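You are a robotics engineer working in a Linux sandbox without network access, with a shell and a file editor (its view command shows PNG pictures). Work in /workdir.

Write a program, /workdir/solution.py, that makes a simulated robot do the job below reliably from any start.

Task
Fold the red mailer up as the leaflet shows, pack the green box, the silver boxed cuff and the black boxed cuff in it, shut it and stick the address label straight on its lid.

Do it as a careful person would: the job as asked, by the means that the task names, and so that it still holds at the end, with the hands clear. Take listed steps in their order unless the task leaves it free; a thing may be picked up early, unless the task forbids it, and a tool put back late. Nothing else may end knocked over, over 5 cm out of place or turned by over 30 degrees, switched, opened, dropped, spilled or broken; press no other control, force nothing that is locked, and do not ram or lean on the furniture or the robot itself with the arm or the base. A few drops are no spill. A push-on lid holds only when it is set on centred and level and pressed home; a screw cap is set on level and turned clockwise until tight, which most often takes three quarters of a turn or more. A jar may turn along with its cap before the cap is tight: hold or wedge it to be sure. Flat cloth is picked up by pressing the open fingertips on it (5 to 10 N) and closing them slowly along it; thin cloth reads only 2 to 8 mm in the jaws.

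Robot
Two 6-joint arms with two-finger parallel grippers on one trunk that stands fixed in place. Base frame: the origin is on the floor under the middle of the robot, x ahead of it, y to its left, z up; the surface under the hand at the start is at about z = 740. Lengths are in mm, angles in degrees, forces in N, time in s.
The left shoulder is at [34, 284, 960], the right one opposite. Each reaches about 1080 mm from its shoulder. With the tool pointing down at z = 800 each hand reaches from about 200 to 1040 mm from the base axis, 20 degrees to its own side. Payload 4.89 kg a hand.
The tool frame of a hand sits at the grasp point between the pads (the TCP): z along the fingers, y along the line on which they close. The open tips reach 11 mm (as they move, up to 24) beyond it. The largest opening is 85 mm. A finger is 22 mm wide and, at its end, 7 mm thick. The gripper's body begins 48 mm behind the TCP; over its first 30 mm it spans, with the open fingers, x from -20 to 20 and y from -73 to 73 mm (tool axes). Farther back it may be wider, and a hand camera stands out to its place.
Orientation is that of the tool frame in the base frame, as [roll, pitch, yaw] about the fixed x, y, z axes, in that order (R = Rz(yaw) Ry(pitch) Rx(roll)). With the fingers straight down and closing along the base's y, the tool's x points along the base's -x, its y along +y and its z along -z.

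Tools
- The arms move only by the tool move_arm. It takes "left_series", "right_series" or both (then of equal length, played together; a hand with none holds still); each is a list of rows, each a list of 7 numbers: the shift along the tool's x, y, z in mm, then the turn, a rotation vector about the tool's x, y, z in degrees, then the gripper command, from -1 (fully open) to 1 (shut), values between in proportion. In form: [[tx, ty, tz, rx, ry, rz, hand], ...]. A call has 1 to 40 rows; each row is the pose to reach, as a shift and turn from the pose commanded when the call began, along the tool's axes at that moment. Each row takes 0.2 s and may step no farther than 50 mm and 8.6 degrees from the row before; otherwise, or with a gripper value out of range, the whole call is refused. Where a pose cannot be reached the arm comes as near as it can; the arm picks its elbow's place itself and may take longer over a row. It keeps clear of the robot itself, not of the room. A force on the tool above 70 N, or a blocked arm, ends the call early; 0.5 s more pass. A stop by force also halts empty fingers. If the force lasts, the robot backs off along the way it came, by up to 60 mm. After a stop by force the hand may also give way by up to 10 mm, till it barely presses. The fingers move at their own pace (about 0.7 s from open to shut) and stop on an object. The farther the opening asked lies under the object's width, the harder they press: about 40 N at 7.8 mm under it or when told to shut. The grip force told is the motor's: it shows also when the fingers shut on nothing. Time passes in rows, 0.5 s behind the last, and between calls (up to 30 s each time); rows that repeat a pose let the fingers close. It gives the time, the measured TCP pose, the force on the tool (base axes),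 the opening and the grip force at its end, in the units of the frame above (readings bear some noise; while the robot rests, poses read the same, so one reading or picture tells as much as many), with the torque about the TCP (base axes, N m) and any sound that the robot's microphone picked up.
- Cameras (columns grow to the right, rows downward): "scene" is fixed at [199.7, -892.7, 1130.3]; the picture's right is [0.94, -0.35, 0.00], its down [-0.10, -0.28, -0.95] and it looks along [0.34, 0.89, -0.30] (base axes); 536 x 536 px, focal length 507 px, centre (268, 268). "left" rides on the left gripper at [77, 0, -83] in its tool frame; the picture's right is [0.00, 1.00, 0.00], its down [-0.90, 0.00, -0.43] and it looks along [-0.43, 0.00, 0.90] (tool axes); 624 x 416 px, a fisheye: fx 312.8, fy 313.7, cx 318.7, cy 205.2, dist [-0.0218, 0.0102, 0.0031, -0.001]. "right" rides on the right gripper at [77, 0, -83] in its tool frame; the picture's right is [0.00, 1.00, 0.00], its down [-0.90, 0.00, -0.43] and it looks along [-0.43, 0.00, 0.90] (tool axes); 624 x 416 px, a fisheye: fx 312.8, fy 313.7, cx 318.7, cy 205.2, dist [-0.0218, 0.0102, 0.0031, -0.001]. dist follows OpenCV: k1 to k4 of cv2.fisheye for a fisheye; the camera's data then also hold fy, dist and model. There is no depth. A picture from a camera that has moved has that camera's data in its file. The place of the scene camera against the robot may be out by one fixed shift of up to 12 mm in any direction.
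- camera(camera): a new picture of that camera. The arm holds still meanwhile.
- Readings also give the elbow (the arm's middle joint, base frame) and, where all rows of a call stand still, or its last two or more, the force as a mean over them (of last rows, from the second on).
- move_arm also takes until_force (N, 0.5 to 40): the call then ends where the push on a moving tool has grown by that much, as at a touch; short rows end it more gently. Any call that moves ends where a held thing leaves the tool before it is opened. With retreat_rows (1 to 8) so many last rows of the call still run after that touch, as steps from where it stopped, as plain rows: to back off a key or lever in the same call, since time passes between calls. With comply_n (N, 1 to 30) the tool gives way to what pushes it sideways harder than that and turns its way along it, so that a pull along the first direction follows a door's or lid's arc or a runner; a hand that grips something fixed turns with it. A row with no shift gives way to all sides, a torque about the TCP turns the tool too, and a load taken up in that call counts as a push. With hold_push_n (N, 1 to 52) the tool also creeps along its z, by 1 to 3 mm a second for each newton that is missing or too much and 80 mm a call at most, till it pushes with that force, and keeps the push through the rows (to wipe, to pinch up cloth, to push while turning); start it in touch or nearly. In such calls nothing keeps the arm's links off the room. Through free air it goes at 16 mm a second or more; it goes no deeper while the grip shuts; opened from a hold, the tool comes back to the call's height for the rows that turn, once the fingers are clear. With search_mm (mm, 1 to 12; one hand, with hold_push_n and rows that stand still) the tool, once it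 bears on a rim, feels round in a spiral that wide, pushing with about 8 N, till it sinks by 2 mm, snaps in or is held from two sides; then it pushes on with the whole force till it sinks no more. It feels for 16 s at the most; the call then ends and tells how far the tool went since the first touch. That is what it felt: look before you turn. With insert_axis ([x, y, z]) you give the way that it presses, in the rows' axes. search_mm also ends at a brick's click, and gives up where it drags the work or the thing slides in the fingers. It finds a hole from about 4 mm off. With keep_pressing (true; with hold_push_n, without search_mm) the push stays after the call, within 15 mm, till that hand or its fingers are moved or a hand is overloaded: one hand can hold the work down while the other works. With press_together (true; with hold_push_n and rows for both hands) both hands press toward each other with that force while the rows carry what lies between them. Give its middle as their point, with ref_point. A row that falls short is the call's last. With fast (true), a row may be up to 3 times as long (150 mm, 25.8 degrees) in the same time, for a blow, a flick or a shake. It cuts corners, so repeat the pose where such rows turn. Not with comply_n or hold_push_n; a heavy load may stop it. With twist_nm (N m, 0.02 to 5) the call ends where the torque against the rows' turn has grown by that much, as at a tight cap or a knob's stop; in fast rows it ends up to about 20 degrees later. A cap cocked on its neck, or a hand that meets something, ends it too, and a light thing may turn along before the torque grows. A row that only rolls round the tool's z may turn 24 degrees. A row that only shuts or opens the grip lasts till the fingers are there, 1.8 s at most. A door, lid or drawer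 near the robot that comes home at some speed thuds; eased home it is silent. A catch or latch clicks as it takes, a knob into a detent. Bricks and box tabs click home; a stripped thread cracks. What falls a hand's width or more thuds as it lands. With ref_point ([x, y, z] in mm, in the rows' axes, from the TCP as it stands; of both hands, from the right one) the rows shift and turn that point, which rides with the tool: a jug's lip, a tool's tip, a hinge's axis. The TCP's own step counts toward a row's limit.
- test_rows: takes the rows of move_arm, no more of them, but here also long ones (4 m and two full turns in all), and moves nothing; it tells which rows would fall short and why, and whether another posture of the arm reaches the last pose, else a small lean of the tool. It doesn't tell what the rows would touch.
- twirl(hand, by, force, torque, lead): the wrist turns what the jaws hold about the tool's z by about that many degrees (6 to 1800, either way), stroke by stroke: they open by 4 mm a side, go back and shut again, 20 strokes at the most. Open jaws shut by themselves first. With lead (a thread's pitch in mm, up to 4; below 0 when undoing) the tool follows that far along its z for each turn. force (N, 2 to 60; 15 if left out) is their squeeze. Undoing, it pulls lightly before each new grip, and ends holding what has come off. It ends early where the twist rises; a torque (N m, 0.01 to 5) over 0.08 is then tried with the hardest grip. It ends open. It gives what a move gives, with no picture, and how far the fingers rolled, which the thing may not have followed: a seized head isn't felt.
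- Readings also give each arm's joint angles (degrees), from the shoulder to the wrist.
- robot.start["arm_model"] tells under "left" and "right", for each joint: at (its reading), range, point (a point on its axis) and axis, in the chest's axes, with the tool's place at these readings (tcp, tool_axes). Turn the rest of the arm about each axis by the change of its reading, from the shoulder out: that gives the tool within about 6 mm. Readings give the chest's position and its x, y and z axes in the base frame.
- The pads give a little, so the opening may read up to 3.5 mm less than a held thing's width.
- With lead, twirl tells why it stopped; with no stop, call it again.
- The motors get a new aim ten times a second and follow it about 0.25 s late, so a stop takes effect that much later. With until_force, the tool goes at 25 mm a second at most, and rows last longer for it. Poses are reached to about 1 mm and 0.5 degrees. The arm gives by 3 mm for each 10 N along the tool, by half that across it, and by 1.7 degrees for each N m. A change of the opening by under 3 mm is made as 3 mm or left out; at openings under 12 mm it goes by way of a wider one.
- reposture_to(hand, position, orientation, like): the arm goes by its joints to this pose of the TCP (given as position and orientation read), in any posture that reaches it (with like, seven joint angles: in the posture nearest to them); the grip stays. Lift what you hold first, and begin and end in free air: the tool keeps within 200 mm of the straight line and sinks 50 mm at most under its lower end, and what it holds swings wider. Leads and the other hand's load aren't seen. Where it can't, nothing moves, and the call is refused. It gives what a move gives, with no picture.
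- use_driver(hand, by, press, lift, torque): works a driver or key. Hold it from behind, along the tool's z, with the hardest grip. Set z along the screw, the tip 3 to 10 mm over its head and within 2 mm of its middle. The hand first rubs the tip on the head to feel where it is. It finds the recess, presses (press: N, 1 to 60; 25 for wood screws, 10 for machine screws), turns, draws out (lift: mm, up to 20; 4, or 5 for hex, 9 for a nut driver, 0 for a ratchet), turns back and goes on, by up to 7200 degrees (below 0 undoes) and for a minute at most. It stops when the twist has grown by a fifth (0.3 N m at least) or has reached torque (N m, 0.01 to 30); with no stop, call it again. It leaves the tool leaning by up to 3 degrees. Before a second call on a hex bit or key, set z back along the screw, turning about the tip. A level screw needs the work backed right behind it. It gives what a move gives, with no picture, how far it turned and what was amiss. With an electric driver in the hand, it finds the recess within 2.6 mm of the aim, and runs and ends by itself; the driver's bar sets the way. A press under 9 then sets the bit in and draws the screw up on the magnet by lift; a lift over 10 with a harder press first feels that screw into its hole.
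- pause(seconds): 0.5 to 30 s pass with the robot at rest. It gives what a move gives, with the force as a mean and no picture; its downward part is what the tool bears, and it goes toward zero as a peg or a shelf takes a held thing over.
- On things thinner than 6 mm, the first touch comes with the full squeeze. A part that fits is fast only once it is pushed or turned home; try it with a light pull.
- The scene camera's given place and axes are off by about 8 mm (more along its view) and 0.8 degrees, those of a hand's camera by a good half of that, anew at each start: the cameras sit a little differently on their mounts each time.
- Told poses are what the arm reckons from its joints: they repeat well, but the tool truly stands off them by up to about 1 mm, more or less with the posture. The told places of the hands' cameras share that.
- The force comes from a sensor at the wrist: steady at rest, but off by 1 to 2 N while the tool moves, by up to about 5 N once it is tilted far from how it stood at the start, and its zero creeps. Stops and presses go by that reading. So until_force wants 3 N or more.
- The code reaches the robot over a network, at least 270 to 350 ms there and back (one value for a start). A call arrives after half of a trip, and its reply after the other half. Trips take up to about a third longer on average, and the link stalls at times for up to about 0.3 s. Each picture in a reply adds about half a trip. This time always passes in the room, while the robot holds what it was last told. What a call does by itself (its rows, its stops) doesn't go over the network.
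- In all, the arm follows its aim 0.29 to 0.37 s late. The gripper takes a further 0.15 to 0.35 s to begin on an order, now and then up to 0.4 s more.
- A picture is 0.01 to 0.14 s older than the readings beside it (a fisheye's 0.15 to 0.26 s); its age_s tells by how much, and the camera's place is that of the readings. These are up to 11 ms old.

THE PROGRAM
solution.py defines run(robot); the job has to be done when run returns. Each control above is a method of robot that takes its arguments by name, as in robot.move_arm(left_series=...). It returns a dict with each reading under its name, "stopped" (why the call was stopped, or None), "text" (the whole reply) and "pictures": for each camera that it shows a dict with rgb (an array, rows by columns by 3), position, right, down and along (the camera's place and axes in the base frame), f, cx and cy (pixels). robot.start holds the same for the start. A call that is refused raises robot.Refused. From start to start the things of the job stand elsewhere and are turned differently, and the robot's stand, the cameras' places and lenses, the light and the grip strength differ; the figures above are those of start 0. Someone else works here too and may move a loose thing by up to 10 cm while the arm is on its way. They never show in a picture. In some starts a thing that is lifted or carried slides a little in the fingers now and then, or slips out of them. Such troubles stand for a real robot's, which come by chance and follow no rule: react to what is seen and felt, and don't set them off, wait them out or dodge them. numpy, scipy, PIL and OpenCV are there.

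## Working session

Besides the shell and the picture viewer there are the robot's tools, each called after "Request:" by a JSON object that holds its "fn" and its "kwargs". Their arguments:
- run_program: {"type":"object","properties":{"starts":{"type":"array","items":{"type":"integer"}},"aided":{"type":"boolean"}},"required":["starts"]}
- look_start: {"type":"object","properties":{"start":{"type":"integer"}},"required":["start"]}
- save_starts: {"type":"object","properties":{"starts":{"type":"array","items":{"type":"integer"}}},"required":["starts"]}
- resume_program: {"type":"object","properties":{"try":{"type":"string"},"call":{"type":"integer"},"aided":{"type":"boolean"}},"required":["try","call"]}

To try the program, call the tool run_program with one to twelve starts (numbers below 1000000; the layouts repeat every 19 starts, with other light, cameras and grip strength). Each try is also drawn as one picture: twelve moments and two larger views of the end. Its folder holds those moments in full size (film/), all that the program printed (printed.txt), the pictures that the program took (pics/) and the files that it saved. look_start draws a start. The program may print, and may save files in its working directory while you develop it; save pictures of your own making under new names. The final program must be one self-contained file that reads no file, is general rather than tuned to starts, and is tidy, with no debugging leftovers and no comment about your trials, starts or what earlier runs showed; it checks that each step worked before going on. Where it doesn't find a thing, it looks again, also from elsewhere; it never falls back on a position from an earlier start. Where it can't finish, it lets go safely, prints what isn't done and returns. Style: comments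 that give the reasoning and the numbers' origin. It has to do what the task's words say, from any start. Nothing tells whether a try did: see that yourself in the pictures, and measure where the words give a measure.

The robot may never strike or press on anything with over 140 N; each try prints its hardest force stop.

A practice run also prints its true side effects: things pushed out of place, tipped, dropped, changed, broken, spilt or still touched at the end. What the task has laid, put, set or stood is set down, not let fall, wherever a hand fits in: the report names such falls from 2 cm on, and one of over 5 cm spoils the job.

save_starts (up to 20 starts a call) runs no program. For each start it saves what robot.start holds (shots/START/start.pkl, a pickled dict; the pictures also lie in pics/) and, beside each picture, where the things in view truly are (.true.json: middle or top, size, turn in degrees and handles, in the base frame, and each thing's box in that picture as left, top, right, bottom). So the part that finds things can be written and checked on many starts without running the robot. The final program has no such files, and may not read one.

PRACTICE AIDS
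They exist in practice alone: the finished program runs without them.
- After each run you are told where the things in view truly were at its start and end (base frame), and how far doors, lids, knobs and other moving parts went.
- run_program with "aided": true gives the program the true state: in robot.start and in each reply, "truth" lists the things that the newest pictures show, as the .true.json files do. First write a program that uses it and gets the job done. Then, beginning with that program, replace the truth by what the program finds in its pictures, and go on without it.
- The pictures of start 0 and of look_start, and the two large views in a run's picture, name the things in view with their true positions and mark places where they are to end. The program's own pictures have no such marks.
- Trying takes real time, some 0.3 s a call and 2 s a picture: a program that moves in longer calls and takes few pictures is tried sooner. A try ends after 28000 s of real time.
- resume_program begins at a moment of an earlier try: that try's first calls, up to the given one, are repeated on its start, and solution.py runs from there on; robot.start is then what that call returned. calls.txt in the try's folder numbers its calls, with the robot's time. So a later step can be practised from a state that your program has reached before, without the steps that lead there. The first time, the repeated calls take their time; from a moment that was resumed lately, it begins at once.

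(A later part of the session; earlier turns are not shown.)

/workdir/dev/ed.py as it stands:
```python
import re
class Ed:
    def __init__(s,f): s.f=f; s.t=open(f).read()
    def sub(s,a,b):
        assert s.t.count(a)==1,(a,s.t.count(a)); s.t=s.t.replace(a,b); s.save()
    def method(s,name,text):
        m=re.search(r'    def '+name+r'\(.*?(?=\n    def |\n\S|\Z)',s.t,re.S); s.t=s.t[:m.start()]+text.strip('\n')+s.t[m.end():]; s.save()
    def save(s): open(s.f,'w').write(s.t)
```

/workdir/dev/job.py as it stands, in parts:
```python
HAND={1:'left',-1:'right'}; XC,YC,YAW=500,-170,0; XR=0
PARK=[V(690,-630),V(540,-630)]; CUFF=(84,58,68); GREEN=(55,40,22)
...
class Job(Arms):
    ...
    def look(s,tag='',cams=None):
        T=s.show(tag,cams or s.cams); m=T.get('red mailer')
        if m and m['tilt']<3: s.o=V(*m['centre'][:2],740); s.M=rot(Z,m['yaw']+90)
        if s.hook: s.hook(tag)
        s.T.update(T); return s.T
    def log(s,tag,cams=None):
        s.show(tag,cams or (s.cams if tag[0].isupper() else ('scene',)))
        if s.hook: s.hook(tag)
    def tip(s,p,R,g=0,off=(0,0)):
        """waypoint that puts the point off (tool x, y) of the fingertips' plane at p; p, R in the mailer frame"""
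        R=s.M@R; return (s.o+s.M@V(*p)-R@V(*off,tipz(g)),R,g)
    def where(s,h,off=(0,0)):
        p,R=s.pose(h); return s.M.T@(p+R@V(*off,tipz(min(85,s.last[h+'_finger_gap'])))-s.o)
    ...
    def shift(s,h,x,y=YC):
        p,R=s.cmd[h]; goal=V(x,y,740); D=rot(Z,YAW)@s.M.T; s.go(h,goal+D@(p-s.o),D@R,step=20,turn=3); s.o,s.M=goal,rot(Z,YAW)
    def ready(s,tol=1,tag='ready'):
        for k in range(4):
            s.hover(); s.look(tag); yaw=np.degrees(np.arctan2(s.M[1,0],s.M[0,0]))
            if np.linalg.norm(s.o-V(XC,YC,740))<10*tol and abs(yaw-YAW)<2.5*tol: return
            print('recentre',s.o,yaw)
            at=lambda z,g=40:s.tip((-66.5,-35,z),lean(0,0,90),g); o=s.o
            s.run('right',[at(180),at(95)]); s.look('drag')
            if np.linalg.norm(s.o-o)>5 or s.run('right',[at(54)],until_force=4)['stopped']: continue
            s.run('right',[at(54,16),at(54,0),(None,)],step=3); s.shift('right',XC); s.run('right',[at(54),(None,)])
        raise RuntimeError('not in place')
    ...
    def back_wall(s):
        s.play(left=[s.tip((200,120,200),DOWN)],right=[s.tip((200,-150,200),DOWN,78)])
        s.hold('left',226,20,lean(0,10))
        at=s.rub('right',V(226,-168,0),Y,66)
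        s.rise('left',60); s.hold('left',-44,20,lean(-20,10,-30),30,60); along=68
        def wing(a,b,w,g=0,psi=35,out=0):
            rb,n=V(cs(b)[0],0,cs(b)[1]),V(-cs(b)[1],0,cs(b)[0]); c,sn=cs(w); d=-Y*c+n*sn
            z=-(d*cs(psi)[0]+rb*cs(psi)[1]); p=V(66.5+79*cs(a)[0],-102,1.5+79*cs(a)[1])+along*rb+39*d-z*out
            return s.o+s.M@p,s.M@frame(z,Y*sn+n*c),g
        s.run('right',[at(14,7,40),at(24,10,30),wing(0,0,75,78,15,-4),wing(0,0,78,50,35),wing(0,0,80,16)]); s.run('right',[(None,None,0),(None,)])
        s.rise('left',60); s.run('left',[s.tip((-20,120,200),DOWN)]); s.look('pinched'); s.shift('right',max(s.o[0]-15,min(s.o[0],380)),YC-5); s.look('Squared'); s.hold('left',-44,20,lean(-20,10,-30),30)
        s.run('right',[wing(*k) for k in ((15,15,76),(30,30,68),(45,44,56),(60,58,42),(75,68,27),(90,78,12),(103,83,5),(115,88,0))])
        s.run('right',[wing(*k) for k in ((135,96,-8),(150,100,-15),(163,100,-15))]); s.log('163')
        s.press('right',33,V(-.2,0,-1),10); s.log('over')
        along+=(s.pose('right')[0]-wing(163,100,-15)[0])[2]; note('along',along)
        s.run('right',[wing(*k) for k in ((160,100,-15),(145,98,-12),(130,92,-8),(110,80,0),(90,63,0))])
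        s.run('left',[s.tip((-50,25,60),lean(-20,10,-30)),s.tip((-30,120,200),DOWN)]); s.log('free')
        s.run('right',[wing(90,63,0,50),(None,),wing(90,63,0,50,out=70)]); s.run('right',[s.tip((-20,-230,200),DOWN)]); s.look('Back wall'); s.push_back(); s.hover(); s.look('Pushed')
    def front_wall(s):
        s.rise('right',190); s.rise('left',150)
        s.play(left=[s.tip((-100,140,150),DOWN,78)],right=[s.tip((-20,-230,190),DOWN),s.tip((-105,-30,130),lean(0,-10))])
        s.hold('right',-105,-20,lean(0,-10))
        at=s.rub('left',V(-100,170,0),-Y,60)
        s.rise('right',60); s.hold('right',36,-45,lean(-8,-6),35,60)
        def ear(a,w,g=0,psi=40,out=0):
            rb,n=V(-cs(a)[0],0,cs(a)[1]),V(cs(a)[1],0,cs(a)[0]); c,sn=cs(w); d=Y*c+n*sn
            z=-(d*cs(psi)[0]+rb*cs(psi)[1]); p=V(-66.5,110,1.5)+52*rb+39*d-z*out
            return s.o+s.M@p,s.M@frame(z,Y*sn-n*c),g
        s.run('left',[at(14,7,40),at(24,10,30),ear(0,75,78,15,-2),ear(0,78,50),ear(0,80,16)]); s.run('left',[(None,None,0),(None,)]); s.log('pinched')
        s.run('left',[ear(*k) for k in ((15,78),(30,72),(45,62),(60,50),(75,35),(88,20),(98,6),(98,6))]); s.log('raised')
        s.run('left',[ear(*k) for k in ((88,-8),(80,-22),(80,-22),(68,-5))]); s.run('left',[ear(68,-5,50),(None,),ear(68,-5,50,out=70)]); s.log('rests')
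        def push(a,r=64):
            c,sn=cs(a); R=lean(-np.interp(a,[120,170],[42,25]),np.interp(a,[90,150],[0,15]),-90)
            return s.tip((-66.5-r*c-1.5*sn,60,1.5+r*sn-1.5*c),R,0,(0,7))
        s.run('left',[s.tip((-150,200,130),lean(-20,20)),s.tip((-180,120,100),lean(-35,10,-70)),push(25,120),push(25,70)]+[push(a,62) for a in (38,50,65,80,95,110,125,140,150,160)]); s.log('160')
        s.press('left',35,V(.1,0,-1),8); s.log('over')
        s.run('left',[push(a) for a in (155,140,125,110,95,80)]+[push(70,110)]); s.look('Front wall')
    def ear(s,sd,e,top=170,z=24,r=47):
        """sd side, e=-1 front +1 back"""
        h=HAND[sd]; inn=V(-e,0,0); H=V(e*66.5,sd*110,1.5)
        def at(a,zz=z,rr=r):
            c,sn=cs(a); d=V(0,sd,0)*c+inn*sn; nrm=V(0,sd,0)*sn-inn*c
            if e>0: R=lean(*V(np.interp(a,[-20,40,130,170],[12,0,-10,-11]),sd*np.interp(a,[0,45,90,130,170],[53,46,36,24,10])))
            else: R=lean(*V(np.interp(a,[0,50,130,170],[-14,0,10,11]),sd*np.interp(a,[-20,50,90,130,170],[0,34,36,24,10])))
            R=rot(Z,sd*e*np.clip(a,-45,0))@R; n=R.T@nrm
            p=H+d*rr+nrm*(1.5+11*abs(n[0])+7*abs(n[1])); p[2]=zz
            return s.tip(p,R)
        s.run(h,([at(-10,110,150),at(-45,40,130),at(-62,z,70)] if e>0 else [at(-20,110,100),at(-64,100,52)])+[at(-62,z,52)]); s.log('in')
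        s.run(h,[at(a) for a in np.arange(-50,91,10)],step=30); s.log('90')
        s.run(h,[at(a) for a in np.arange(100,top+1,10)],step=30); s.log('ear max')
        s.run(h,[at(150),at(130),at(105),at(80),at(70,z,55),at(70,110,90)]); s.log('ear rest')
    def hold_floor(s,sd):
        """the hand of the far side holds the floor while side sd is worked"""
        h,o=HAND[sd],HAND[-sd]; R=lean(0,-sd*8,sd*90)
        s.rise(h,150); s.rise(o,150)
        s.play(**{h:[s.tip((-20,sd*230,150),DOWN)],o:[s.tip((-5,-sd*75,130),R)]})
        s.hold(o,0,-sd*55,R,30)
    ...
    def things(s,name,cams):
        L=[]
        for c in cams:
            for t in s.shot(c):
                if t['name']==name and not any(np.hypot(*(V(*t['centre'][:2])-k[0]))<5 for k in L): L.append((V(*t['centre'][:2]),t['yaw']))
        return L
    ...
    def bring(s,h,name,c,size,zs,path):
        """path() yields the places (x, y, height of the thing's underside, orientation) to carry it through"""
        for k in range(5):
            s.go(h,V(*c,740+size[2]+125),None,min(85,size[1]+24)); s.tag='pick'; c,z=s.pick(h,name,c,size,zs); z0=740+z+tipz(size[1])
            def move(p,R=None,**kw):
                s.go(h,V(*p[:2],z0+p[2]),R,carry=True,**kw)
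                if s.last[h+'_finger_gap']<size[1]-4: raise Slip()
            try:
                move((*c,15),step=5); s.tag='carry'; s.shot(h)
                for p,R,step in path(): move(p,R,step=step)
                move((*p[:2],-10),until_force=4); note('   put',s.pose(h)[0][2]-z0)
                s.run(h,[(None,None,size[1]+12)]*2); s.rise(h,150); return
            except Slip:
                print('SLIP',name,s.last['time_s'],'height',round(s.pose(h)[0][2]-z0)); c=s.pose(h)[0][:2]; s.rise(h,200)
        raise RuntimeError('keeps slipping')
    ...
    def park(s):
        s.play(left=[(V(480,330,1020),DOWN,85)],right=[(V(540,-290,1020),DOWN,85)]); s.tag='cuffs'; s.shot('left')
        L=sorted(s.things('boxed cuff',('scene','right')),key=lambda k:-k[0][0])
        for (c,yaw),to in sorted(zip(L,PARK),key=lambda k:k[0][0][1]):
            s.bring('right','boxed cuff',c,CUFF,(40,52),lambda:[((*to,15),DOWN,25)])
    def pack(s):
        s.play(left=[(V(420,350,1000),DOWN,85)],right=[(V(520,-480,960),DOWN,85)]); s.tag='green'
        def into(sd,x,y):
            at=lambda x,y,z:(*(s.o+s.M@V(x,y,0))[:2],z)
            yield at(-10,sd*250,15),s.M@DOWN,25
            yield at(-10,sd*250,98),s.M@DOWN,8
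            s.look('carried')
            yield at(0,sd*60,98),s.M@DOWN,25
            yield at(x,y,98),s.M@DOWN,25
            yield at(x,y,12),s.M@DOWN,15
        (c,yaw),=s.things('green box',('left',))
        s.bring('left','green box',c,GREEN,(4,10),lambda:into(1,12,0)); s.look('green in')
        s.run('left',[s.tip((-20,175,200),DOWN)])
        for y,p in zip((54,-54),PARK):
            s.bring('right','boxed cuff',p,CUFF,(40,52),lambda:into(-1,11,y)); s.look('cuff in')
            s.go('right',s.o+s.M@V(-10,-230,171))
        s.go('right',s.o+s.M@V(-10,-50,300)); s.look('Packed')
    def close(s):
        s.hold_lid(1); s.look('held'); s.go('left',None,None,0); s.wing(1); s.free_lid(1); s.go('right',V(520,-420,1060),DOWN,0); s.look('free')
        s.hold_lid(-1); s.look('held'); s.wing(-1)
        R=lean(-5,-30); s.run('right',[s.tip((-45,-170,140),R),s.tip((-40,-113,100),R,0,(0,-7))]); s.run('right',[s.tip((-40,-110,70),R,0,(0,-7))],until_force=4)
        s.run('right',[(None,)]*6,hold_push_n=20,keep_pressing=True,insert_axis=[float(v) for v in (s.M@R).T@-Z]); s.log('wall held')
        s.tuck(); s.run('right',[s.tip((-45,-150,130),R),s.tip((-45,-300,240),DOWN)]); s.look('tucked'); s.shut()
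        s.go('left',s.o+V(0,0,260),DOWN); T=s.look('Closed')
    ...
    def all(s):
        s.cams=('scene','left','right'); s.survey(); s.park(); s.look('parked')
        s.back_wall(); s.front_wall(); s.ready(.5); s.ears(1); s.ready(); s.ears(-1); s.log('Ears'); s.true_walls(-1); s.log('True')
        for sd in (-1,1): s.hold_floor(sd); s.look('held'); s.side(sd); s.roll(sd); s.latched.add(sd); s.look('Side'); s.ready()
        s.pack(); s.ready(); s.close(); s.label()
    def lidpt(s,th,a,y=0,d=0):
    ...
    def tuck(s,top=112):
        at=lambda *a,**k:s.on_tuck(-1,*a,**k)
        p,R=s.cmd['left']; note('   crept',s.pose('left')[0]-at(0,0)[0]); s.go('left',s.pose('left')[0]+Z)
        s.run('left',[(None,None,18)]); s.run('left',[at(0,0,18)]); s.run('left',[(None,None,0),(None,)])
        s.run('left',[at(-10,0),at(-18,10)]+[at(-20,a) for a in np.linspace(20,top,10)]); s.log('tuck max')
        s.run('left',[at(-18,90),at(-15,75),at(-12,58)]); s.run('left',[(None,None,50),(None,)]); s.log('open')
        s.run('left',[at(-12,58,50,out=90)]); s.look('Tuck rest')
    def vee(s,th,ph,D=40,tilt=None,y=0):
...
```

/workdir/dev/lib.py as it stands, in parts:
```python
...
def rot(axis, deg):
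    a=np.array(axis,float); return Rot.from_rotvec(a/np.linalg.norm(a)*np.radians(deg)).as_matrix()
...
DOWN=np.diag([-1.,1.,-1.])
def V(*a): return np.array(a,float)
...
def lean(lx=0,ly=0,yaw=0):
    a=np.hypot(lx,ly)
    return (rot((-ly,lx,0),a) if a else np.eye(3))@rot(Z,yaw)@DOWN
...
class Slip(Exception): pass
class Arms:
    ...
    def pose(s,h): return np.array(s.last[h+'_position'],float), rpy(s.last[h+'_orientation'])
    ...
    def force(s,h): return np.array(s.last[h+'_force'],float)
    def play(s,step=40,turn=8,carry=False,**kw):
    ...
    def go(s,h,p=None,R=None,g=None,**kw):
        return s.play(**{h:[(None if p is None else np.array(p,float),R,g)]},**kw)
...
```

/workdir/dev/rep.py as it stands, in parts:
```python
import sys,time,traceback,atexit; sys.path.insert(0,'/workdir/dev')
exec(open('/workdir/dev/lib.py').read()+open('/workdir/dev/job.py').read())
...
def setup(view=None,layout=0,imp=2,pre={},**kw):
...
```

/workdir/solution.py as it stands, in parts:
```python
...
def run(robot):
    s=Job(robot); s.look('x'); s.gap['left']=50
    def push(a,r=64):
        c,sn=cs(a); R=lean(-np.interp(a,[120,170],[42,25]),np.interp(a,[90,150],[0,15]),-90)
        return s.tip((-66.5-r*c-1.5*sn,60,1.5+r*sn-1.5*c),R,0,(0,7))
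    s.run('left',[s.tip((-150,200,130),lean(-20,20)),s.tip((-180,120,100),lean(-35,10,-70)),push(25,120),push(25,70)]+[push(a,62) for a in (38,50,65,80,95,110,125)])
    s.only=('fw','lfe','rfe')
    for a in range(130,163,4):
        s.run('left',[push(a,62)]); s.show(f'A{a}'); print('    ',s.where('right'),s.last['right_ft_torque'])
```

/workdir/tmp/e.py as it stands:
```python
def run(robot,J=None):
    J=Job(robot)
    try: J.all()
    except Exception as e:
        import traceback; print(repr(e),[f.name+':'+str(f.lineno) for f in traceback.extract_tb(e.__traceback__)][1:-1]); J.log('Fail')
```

Request:
{"fn": "resume_program", "kwargs": {"try": "065_start9", "call": 140, "aided": true}}

```text
start 9: the program ran to its end; ended at 232 s after 20 calls; force stops 0; side effects: po mailer is still touched; po mailer front is still touched; picture: runs/066_start9/film.png
truly, at the start (base frame, mm): red mailer middle [384.0, -27.0, 741.0], turned -95.0 degrees; green box middle [304.0, 323.0, 751.0], turned -159.0 degrees; red mailer inside top [388.0, -28.0, 743.0], turned -95.0 degrees; boxed cuff middle [571.0, -386.0, 774.0], turned 15.0 degrees; boxed cuff middle [318.0, -380.0, 774.0], turned -151.0 degrees; address label middle [547.0, 261.0, 815.0], turned -72.0 degrees; label feeder middle [579.0, 270.0, 777.0], turned -72.0 degrees; red mailer left back ear middle [501.0, 103.0, 741.0], turned to 0.0 degrees (shut 90.0, open 0.0); red mailer left lid wing middle [606.0, 85.0, 741.0], turned to 0.0 degrees (shut 90.0, open 0.0); red mailer left inner wall middle [405.0, 210.0, 741.0], turned to 0.0 degrees (shut 90.0, open 0.0); red mailer left wall top middle [402.0, 168.0, 741.0], turned to 0.0 degrees (shut 90.0, open 0.0); red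 mailer left outer wall middle [398.0, 125.0, 741.0], turned to -0.0 degrees (shut 90.0, open 0.0); red mailer lid middle [593.0, -47.0, 741.0], turned to -0.0 degrees (shut 90.0, open 0.0); red mailer back wall middle [490.0, -37.0, 741.0], turned to -0.0 degrees (shut 90.0, open 0.0); red mailer right lid wing middle [582.0, -178.0, 741.0], turned to 0.0 degrees (shut 90.0, open 0.0); red mailer tuck flap middle [694.0, -56.0, 741.0], turned to -0.0 degrees (shut 90.0, open 0.0)
truly, at the end (base frame, mm): red mailer middle [502.0, -170.0, 741.0], turned -91.0 degrees; green box middle [304.0, 323.0, 751.0], turned -159.0 degrees; red mailer inside top [506.0, -170.0, 743.0], turned -91.0 degrees; boxed cuff middle [691.0, -630.0, 774.0], turned 0.0 degrees; boxed cuff middle [541.0, -630.0, 774.0], turned -180.0 degrees; address label middle [547.0, 261.0, 815.0], turned -72.0 degrees; red mailer left front ear middle [462.0, -50.0, 782.0], turned to -71.3 degrees (shut 90.0, open 0.0); red mailer back wall middle [575.0, -171.0, 781.0], turned to 81.0 degrees (shut 90.0, open 0.0); red mailer front wall middle [472.0, -170.0, 755.0], turned to 159.4 degrees (shut 90.0, open 0.0); red mailer left outer wall middle [504.0, -17.0, 741.0], turned to 0.0 degrees (shut 90.0, open 0.0); red mailer right back ear middle [589.0, -307.0, 777.0], turned to -31.5 degrees (shut 90.0, open 0.0); red mailer right front ear middle [460.0, -289.0, 782.0], turned to -71.2 degrees (shut 90.0, open 0.0); red mailer right outer wall middle [501.0, -323.0, 742.0], turned to 0.0 degrees (shut 90.0, open 0.0); red mailer left back ear middle [591.0, -35.0, 777.0], turned to -31.0 degrees (shut 90.0, open 0.0); red mailer left wall top middle [504.0, 26.0, 742.0], turned to -0.0 degrees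 (shut 90.0, open 0.0); red mailer lid middle [620.0, -171.0, 871.0], turned to -28.2 degrees (shut 90.0, open 0.0)
truly, parts that move: red mailer left back ear turns from 90 (shut) to 0 (open) degrees: 0 at the start, -78.8 to 0 on the way, -31 at the end; red mailer left lid wing turns from 90 (shut) to 0 (open) degrees: 0 at the start, 0 to 0 on the way, 0 at the end; red mailer left inner wall turns from 90 (shut) to 0 (open) degrees: 0 at the start, 0 to 0 on the way, 0 at the end; red mailer left wall top turns from 90 (shut) to 0 (open) degrees: 0 at the start, 0 to 0 on the way, -0 at the end; red mailer left outer wall turns from 90 (shut) to 0 (open) degrees: -0 at the start, -0 to 0.6 on the way, 0 at the end; red mailer lid turns from 90 (shut) to 0 (open) degrees: -0 at the start, -60.2 to 0.1 on the way, -28.2 at the end; red mailer back wall turns from 90 (shut) to 0 (open) degrees: -0 at the start, -0 to 161.8 on the way, 81 at the end; red mailer right lid wing turns from 90 (shut) to 0 (open) degrees: 0 at the start, -13.4 to 79.5 on the way, 1.2 at the end
A130 219.1 | ([502.0, -170.0, 741.0], -91.0, 0) fw=129 | F [-3.8 -1.6  4.7] [-4.9 -0.2 34.8]
     [ 37.1 -43.4   3.3] [0.0, 0.3, -0.01]
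A134 220.7 | ([502.0, -170.0, 741.0], -91.0, 0) fw=133 | F [-2.8  0.   4.6] [-4.7 -0.7 34.5]
     [ 37.1 -43.4   3.3] [0.01, 0.31, 0.0]
A138 222.2 | ([502.0, -170.0, 741.0], -91.0, 0) fw=136 lfe=-4 rfe=-3 | F [-5.7  0.5  5.1] [-4.8 -0.6 34.1]
     [ 37.2 -43.4   3.3] [0.01, 0.3, 0.0]
A142 223.8 | ([502.0, -170.0, 741.0], -91.0, 0) fw=140 lfe=-13 rfe=-10 | F [-5.8  0.5  7.7] [-4.6 -0.3 34.2]
     [ 37.2 -43.4   3.3] [0.01, 0.23, -0.02]
A146 225.4 | ([502.0, -170.0, 741.0], -91.0, 0) fw=143 lfe=-21 rfe=-18 | F [-7.2  0.9  9.1] [-4.3 -0.5 34.4]
     [ 37.2 -43.4   3.3] [-0.01, 0.3, -0.01]
A150 227.0 | ([502.0, -170.0, 741.0], -91.0, 0) fw=147 lfe=-30 rfe=-28 | F [-8.5 -0.3 12.3] [-4.1 -0.5 33.9]
     [ 37.2 -43.4   3.3] [0.0, 0.25, 0.0]
A154 228.6 | ([502.0, -170.0, 741.0], -91.0, 0) fw=150 lfe=-40 rfe=-38 | F [-9.2  1.3 13.2] [-4.4 -0.2 34. ]
     [ 37.2 -43.4   3.3] [-0.02, 0.23, 0.0]
A158 230.1 | ([502.0, -170.0, 741.0], -91.0, 0) fw=156 lfe=-60 rfe=-60 | F [-7.3  0.  12.2] [-4.  -0.4 34.2]
     [ 37.2 -43.4   3.3] [0.04, 0.31, -0.01]
A162 231.7 | ([502.0, -170.0, 741.0], -91.0, 0) fw=159 lfe=-71 rfe=-71 | F [-7.3  0.7 13.6] [-3.6 -0.5 33.7]
     [ 37.3 -43.4   3.3] [0.03, 0.26, 0.0]
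```

```bash
cd /workdir && grep -E " (188.0|191.4) s" runs/064_start1/calls.txt | cut -c1-150; cat > tmp/x.py <<'E'

def run(robot):
    s=Job(robot); s.look('x')
    for mode in ('passive','active','passive','active'):
      for k in range(4):
        s.look('x'); o=s.o; goal=V(500 if k%2==0 else 400,YC,740); yaw=np.degrees(np.arctan2(s.M[1,0],s.M[0,0]))
        at=lambda dz:{h:[s.tip((-10,sd*165,3+dz),DOWN)] for sd,h in HAND.items()}
        s.play(**at(15))
        for h,w in at(-10).items(): s.run(h,w,until_force=5)
        z={h:s.pose(h)[0][2]-2.5 for h in HAND.values()}; W={h:[] for h in z}
        for f in np.linspace(0,1,10):
            s.o,s.M=o+(goal-o)*f,rot(Z,yaw+(YAW-yaw)*f)
            for h,((p,R,g),) in at(0).items(): W[h].append((V(*p[:2],z[h]),R,g))
        try: s.play(**{h:w[:1]*3+w+w[-1:] for h,w in W.items()},**({'hold_push_n':8} if mode=='active' else {})); m=''
        except RuntimeError as e: m=str(e)[:80]
        F=s.force('left'),s.force('right')
        s.play(**{h:[(s.pose(h)[0]+Z*15,)] for h in z}); s.look('x'); print(mode,s.o,*F,m)
E
cat dev/lib.py dev/job.py tmp/x.py > solution.py
```

```text
126 188.0 s move_arm
130 191.4 s move_arm
```

Request:
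{"fn": "resume_program", "kwargs": {"try": "064_start1", "call": 126, "aided": true}}

```text
start 1: the program ran to its end; ended at 352 s after 113 calls; force stops 8, the hardest at 98 N; side effects: none; picture: runs/067_start1/film.png
truly, at the start (base frame, mm): red mailer middle [424.0, 39.0, 741.0], turned -77.0 degrees; green box middle [359.0, 463.0, 751.0], turned -70.0 degrees; red mailer inside top [428.0, 40.0, 743.0], turned -77.0 degrees; boxed cuff middle [636.0, -336.0, 774.0], turned 158.0 degrees; boxed cuff middle [782.0, -178.0, 774.0], turned 49.0 degrees; address label middle [703.0, 359.0, 815.0], turned -117.0 degrees; red mailer right back ear middle [558.0, -73.0, 741.0], turned to 0.0 degrees (shut 90.0, open 0.0); red mailer right lid wing middle [659.0, -41.0, 741.0], turned to 0.0 degrees (shut 90.0, open 0.0); red mailer right inner wall middle [478.0, -192.0, 741.0], turned to 0.0 degrees (shut 90.0, open 0.0); red mailer left lid wing middle [599.0, 216.0, 741.0], turned to 0.0 degrees (shut 90.0, open 0.0); red mailer left back ear middle [494.0, 200.0, 741.0], turned to 0.0 degrees (shut 90.0, open 0.0); red mailer right wall top middle [469.0, -151.0, 741.0], turned to 0.0 degrees (shut 90.0, open 0.0); label feeder middle [732.0, 344.0, 777.0], turned -117.0 degrees; red mailer right outer wall middle [459.0, -110.0, 741.0], turned to -0.0 degrees (shut 90.0, open 0.0); red mailer left inner wall middle [370.0, 271.0, 741.0], turned to 0.0 degrees (shut 90.0, open 0.0); red mailer left wall top middle [380.0, 230.0, 741.0], turned to 0.0 degrees (shut 90.0, open 0.0)
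truly, at the end (base frame, mm): red mailer middle [405.0, -170.0, 742.0], turned -91.0 degrees; green box middle [359.0, 463.0, 751.0], turned -70.0 degrees; red mailer inside top [409.0, -171.0, 743.0], turned -91.0 degrees; boxed cuff middle [541.0, -631.0, 774.0], turned -180.0 degrees; boxed cuff middle [691.0, -630.0, 774.0], turned 0.0 degrees; address label middle [703.0, 359.0, 815.0], turned -117.0 degrees; red mailer right outer wall middle [402.0, -323.0, 742.0], turned to -0.0 degrees (shut 90.0, open 0.0); red mailer left outer wall middle [408.0, -18.0, 742.0], turned to 0.0 degrees (shut 90.0, open 0.0); red mailer right wall top middle [402.0, -366.0, 742.0], turned to 0.7 degrees (shut 90.0, open 0.0); red mailer left wall top middle [408.0, 25.0, 742.0], turned to 0.2 degrees (shut 90.0, open 0.0); red mailer right inner wall middle [401.0, -409.0, 742.0], turned to 0.2 degrees (shut 90.0, open 0.0); red mailer left inner wall middle [409.0, 68.0, 742.0], turned to 0.1 degrees (shut 90.0, open 0.0); red mailer left front ear middle [303.0, -29.0, 742.0], turned to 0.1 degrees (shut 90.0, open 0.0); red mailer right front ear middle [298.0, -309.0, 742.0], turned to 0.0 degrees (shut 90.0, open 0.0); red mailer right back ear middle [492.0, -306.0, 777.0], turned to -36.3 degrees (shut 90.0, open 0.0); red mailer left back ear middle [497.0, -38.0, 777.0], turned to -36.0 degrees (shut 90.0, open 0.0)
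truly, parts that move: red mailer right back ear turns from 90 (shut) to 0 (open) degrees: 0 at the start, -78.8 to 0 on the way, -36.3 at the end; red mailer right lid wing turns from 90 (shut) to 0 (open) degrees: 0 at the start, -14 to 78.6 on the way, 1.1 at the end; red mailer right inner wall turns from 90 (shut) to 0 (open) degrees: 0 at the start, 0 to 0.2 on the way, 0.2 at the end; red mailer left lid wing turns from 90 (shut) to 0 (open) degrees: 0 at the start, 0 to 0 on the way, 0 at the end; red mailer left back ear turns from 90 (shut) to 0 (open) degrees: 0 at the start, -41.4 to 0.1 on the way, -36 at the end; red mailer right wall top turns from 90 (shut) to 0 (open) degrees: 0 at the start, -0.2 to 0.7 on the way, 0.7 at the end; red mailer right outer wall turns from 90 (shut) to 0 (open) degrees: -0 at the start, -0 to 0.4 on the way, -0 at the end; red mailer left inner wall turns from 90 (shut) to 0 (open) degrees: 0 at the start, 0 to 0.1 on the way, 0.1 at the end
passive [ 426. -165.  740.] [-0.1 -0.2 -0.2] [ 0.4 -0.6  0.6] stopped in row 8 (right hand): the force on the tool passed its limit at 71 N (t
passive [ 404. -170.  740.] [2.2 1.1 4. ] [3.9 0.9 7.8] 
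passive [ 412. -170.  740.] [-1.  -0.6  0.1] [-3.3  0.2  7.2] stopped in row 8 (right hand): the force on the tool passed its limit at 71 N (t
passive [ 403. -170.  740.] [1.1 0.8 4.2] [3.2 0.6 6.2] 
active [ 417. -171.  740.] [-2.   0.2  4.8] [-2.  -0.8  5.1] stopped in row 8 (right hand): the force on the tool passed its limit at 71 N (t
active [ 404. -170.  740.] [3.9 0.3 7.5] [2.4 0.3 9.2] 
active [ 417. -171.  740.] [-1.6  0.2  2.4] [-1.9 -0.1  4.3] stopped in row 7 (right hand): the force on the tool passed its limit at 70 N (t
active [ 404. -170.  740.] [ 2.9 -0.6  5.8] [ 3.6 -0.9  7.8] 
passive [ 412. -170.  740.] [-0.4 -0.6  0.2] [-0.4  0.1  1.7] stopped in row 8 (right hand): the force on the tool passed its limit at 98 N (t
passive [ 404. -170.  740.] [2.  0.1 3.7] [ 2.8 -1.6  8.1] 
passive [ 412. -171.  740.] [-1.4 -0.1  2.6] [-3.2  0.2  7.6] stopped in row 8 (right hand): the force on the tool passed its limit at 70 N (t
passive [ 403. -170.  740.] [1.3 0.4 4. ] [ 3.8 -0.8  8.3] 
active [ 418. -170.  740.] [-1.8 -0.3  2.5] [-1.3 -0.1  3.8] stopped in row 8 (right hand): the force on the tool passed its limit at 83 N (t
active [ 406. -170.  740.] [ 3.3 -0.5  7.3] [2.5 0.4 8.9] 
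active [ 420. -170.  740.] [-2.2  0.3  3.2] [-2.  -0.3  4.6] stopped in row 8 (right hand): the force on the tool passed its limit at 70 N (t
active [ 405. -170.  740.] [3.  0.6 8.3] [3.2 0.5 7.6]
```

```bash
cd /workdir && cat > tmp/x.py <<'E'

def run(robot):
    s=Job(robot); s.look('x')
    at=lambda dz:{h:[s.tip((-10,sd*165,3+dz),DOWN)] for sd,h in HAND.items()}
    s.play(**at(15))
    for h,w in at(-10).items(): s.run(h,w,until_force=5)
    P={h:s.pose(h)[0]-Z*2.5 for h in HAND.values()}
    for d in range(0,100,7):
        try: s.play(**{h:[(p+X*d,)] for h,p in P.items()},step=3)
        except RuntimeError as e: print(str(e)[:90]); break
        s.look('x'); print(d,s.o[:2],s.where('right'),s.force('left'),s.force('right'))
    s.log('End',('scene','left','right'))
E
cat dev/lib.py dev/job.py tmp/x.py > solution.py
```

```text
(no output)
```

Request:
{"fn": "resume_program", "kwargs": {"try": "064_start1", "call": 126, "aided": true}}

```text
start 1: the program ran to its end; ended at 226 s after 37 calls; force stops 0; side effects: po mailer right side is still touched; po mailer left side is still touched; picture: runs/068_start1/film.png
truly, at the start (base frame, mm): red mailer middle [424.0, 39.0, 741.0], turned -77.0 degrees; green box middle [359.0, 463.0, 751.0], turned -70.0 degrees; red mailer inside top [428.0, 40.0, 743.0], turned -77.0 degrees; boxed cuff middle [636.0, -336.0, 774.0], turned 158.0 degrees; boxed cuff middle [782.0, -178.0, 774.0], turned 49.0 degrees; address label middle [703.0, 359.0, 815.0], turned -117.0 degrees; red mailer right back ear middle [558.0, -73.0, 741.0], turned to 0.0 degrees (shut 90.0, open 0.0); red mailer right lid wing middle [659.0, -41.0, 741.0], turned to 0.0 degrees (shut 90.0, open 0.0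); red mailer right inner wall middle [478.0, -192.0, 741.0], turned to 0.0 degrees (shut 90.0, open 0.0); red mailer left lid wing middle [599.0, 216.0, 741.0], turned to 0.0 degrees (shut 90.0, open 0.0); red mailer left back ear middle [494.0, 200.0, 741.0], turned to 0.0 degrees (shut 90.0, open 0.0); red mailer right wall top middle [469.0, -151.0, 741.0], turned to 0.0 degrees (shut 90.0, open 0.0); label feeder middle [732.0, 344.0, 777.0], turned -117.0 degrees; red mailer right outer wall middle [459.0, -110.0, 741.0], turned to -0.0 degrees (shut 90.0, open 0.0); red mailer left inner wall middle [370.0, 271.0, 741.0], turned to 0.0 degrees (shut 90.0, open 0.0); red mailer left wall top middle [380.0, 230.0, 741.0], turned to 0.0 degrees (shut 90.0, open 0.0)
truly, at the end (base frame, mm): red mailer middle [500.0, -166.0, 741.0], turned -90.0 degrees; green box middle [359.0, 463.0, 751.0], turned -70.0 degrees; red mailer inside top [504.0, -166.0, 743.0], turned -90.0 degrees; boxed cuff middle [541.0, -631.0, 774.0], turned -180.0 degrees; boxed cuff middle [691.0, -630.0, 774.0], turned 0.0 degrees; address label middle [703.0, 359.0, 815.0], turned -117.0 degrees; red mailer right outer wall middle [501.0, -319.0, 741.0], turned to -0.0 degrees (shut 90.0, open 0.0); red mailer left outer wall middle [498.0, -13.0, 741.0], turned to -0.0 degrees (shut 90.0, open 0.0); red mailer left wall top middle [498.0, 29.0, 741.0], turned to 0.2 degrees (shut 90.0, open 0.0); red mailer right wall top middle [501.0, -362.0, 742.0], turned to 0.4 degrees (shut 90.0, open 0.0); red mailer left inner wall middle [498.0, 72.0, 742.0], turned to 0.0 degrees (shut 90.0, open 0.0); red mailer right inner wall middle [501.0, -405.0, 742.0], turned to 0.2 degrees (shut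 90.0, open 0.0); red mailer right back ear middle [591.0, -299.0, 777.0], turned to -38.4 degrees (shut 90.0, open 0.0); red mailer left back ear middle [589.0, -32.0, 777.0], turned to -38.4 degrees (shut 90.0, open 0.0); red mailer left front ear middle [394.0, -27.0, 742.0], turned to 0.1 degrees (shut 90.0, open 0.0); red mailer right front ear middle [396.0, -307.0, 742.0], turned to 0.0 degrees (shut 90.0, open 0.0)
truly, parts that move: red mailer right back ear turns from 90 (shut) to 0 (open) degrees: 0 at the start, -41.4 to 0 on the way, -38.4 at the end; red mailer right lid wing turns from 90 (shut) to 0 (open) degrees: 0 at the start, 0 to 0 on the way, 0 at the end; red mailer right inner wall turns from 90 (shut) to 0 (open) degrees: 0 at the start, 0 to 0.2 on the way, 0.2 at the end; red mailer left lid wing turns from 90 (shut) to 0 (open) degrees: 0 at the start, 0 to 0 on the way, 0 at the end; red mailer left back ear turns from 90 (shut) to 0 (open) degrees: 0 at the start, -41.4 to 0 on the way, -38.4 at the end; red mailer right wall top turns from 90 (shut) to 0 (open) degrees: 0 at the start, 0 to 0.4 on the way, 0.4 at the end; red mailer right outer wall turns from 90 (shut) to 0 (open) degrees: -0 at the start, -0 to -0 on the way, -0 at the end; red mailer left inner wall turns from 90 (shut) to 0 (open) degrees: 0 at the start, 0 to 0 on the way, 0 at the end
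0 [ 413. -164.] [ -10.  -165.     2.4] [-0.9  0.2  4.7] [-1.1  0.   8.8]
7 [ 418. -164.] [  -8.8 -165.1    2.4] [-3.  -0.9  5. ] [-3.8 -0.9  9. ]
14 [ 425. -165.] [  -9.1 -164.3    2.5] [-2.2 -1.6  4.1] [-4.   0.5  9.2]
21 [ 431. -165.] [  -8.1 -164.3    2.4] [-2.9 -0.3  4.8] [-4.  -0.1  9.9]
28 [ 437. -165.] [  -6.  -164.6    2.3] [-2.4 -0.1  5.1] [-4.1  0.3  8.4]
35 [ 443. -165.] [  -5.8 -164.7    2.7] [-3.5 -0.2  5.8] [-2.8 -0.5  6.8]
42 [ 450. -165.] [  -5.8 -164.5    2.3] [-3.1 -0.1  5.5] [-3.9  0.1  9.4]
49 [ 456. -165.] [  -4.5 -164.4    2.5] [-2.8 -0.1  4.8] [-3.5 -1.   8.6]
56 [ 462. -166.] [  -3.4 -163.9    2.7] [-3.   0.5  6. ] [-3.3 -1.6  7. ]
63 [ 468. -166.] [   0.  -163.9    2.4] [-3.9  0.5  7.7] [-3.1 -1.   6.6]
70 [ 474. -166.] [   1.5 -163.6    2.5] [-2.7 -0.5  6.6] [-3.1  0.3  6.9]
77 [ 481. -166.] [   1.7 -163.9    2.6] [-3.4  0.4  6.9] [-2.6  0.   6.1]
84 [ 487. -166.] [   2.7 -163.7    2.5] [-3.7  0.8  7.9] [-2.8 -0.5  5.7]
91 [ 493. -166.] [   3.  -163.7    2.5] [-3.7  0.5  7.4] [-3.4 -0.1  6.6]
98 [ 500. -166.] [   3.2 -163.9    2.4] [-4.5 -0.5  8.5] [-2.4 -0.1  6.5]
End 223.5 | ([500.0, -166.0, 741.0], -90.0, 0) lbe=-38 rbe=-38 | F [-4.5 -0.5  8.5] [-2.4 -0.1  6.5]
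```

```bash
cd /workdir && python - <<'E'
import sys; sys.path.insert(0,'/workdir/dev')
from ed import Ed
J=Ed('dev/job.py')
J.sub("""+[push(a,62) for a in (38,50,65,80,95,110,125,140,150,160)]); s.log('160')""","""+[push(a,62) for a in (38,50,65,80,95,110,125)])
        s.run('left',[push(a,62) for a in range(128,161,2)]); s.log('160')""")
J.sub("""R=rot(Z,sd*e*np.clip(a,-45,0))@R; n=R.T@nrm""","""R=rot(Z,-sd*np.clip(a,-45,0)*(e<0))@R; n=R.T@nrm""")
J.sub("""        s.run(h,([at(-10,110,150),at(-45,40,130),at(-62,z,70)] if e>0 else [at(-20,110,100),at(-64,100,52)])+[at(-62,z,52)]); s.log('in')
        s.run(h,[at(a) for a in np.arange(-50,91,10)],step=30); s.log('90')""","""        if e>0:
            behind=lambda x,y,z:s.tip((x,sd*y,z),lean(8,sd*53))
            s.run(h,[behind(70,260,130),behind(132,215,60),behind(132,146,z),behind(110,150,z),behind(90,155,z)],step=30); s.log('in')
        else: s.run(h,[at(-20,110,100),at(-64,100,52),at(-62,z,52)]); s.log('in')
        s.run(h,[at(a) for a in np.arange(0 if e>0 else -50,91,10)],step=30); s.log('90')""")
E
cat > tmp/t.py <<'E'
exec(open('/workdir/dev/rep.py').read())
import os; os.chdir('/workdir/tmp')
for sd,e0 in ((1,-48),(-1,-30)):
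    S,J=setup(dict(az=60*sd,el=25,at=(60,0,60),fov=600) if sd>0 else None,imp=4,pre=dict(at=(500,-170),bw=82,l=-30,fw=91,lbe=e0,rbe=e0,lfe=-41,rfe=-41)); J.only=('lbe','rbe','llw','rlw','bw','l')
    lg=J.log; J.log=lambda t,c=None:lg(t.capitalize(),('scene',))
    J.hold_floor(sd); J.ear(sd,1)
E
timeout 500 python tmp/t.py 2>&1 | cut -c1-230
```

```text
In 12.327999999998607 | ([500.0, -170.3, 741.6], -90.0, 0) bw=83 lbe=-9 l=-29 rbe=-48 | F [ 1.2 -0.1  0.7] [-0.1 -0.  30. ]
       [('left pad1/left back ear', 1.6)]
       [('left pad-1/left back ear', 1.4)]
Ear max 16.927999999997706 | ([500.2, -170.8, 741.6], -90.1, 0) bw=83 lbe=165 l=-26 rbe=-47 | F [-2.6  1.3  1.6] [ 0.6 -1.5 30. ]
       [('left pad-1/left back ear', 3.1)]
Ear rest 19.028000000000272 | ([500.3, -170.7, 741.6], -90.1, 0) bw=83 lbe=91 l=-26 rbe=-47 | F [-0.  0.  0.] [ 0.3 -0.3 30. ]
In 12.319999999998611 | ([500.2, -169.7, 741.6], -90.0, 0) bw=79 lbe=-29 l=-29 rbe=-6 | F [-0.  -0.1 30. ] [0.6 0.1 0.3]
       [('right pad1/right back ear', 0.8)]
       [('right pad1/right back ear', 1.4)]
Ear max 16.919999999997696 | ([500.3, -169.2, 741.6], -89.9, 0) bw=79 lbe=-29 l=-26 rbe=164 | F [ 0.6  1.3 30.1] [-2.5 -1.4  1.7]
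       [('right pad1/right back ear', 3.4)]
Ear rest 19.020000000000262 | ([500.5, -169.3, 741.6], -89.9, 0) bw=79 lbe=-28 l=-26 rbe=90 | F [ 0.3  0.2 30. ] [-0. -0.  0.]
   notes []
```

```bash
cd /workdir && python - <<'E'
import sys; sys.path.insert(0,'/workdir/dev')
from ed import Ed
J=Ed('dev/job.py')
J.sub("def ready(s,tol=1,tag='ready'):","def ready(s,tol=1,tag='ready',goal=None):\n        goal=goal or (XC,YC)")
J.sub("np.linalg.norm(s.o-V(XC,YC,740))<10*tol","np.linalg.norm(s.o-V(*goal,740))<10*tol")
J.sub("s.shift('right',XC); s.run('right',[at(54),(None,)])","s.shift('right',*goal); s.run('right',[at(54),(None,)])")
J.sub("            print('recentre',s.o,yaw)\n","            if k or goal==(XC,YC): print('recentre',s.o,yaw)\n")
J.sub("s.pack(); s.ready();","s.pack(); s.ready(goal=(520,-70));")
J.sub("s.go('right',V(520,-420,1060),DOWN,0)","s.run('right',[s.tip((20,-250,305),DOWN)])")
J.sub("""                for p,R,step in path(): move(p,R,step=step)
                move((*p[:2],-10),until_force=4);""","""                for leg in path(c):
                    s.run(h,[(V(*p[:2],z0+p[2]),R) for p,R in leg],carry=True,step=25)
                    if s.last[h+'_finger_gap']<size[1]-4: raise Slip()
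                move((*leg[-1][0][:2],-10),until_force=4);""")
J.sub("lambda:[((*to,15),DOWN,25)]","lambda c:[[((*to,15),DOWN)]]")
J.method('pack','''
    def pack(s):
        s.play(left=[(V(420,350,1000),DOWN,85)],right=[(V(520,-480,960),DOWN,85)]); s.tag='green'
        def into(c,sd,x,y):
            at=lambda x,y,z:((*(s.o+s.M@V(x,y,0))[:2],z),s.M@DOWN)
            if sd*(s.M.T@(V(*c,740)-s.o))[1]>220:
                yield [at(-10,sd*250,15)]
                s.look('carried'); c=s.cmd[HAND[sd]][0][:2]
            yield [((*c,98),None),at(x,y,98)]
        (c,yaw),=s.things('green box',('left',))
        s.bring('left','green box',c,GREEN,(4,10),lambda c:into(c,1,12,0)); s.look('green in')
        s.run('left',[s.tip((-20,175,200),DOWN)])
        for y,p in zip((54,-54),PARK[::-1]):
            s.bring('right','boxed cuff',p,CUFF,(40,52),lambda c:into(c,-1,11,y)); s.look('cuff in')
            s.go('right',s.o+s.M@V(-10,-230,171))
        s.go('right',s.o+s.M@V(-10,-50,300)); s.look('Packed')
''')
J.t=J.t.replace("s.look('Squared')","s.look('squared',('scene','left','right'))").replace("s.look('Back wall')","s.look('back wall')").replace("s.look('Pushed')","s.look('pushed')").replace("s.log('True')","s.look('true')").replace("s.look('Side')","s.look('side')").replace("s.look('Tuck rest')","s.look('tuck rest')"); J.save()
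E
cat dev/lib.py dev/job.py tmp/e.py > solution.py
```

```text
(no output)
```

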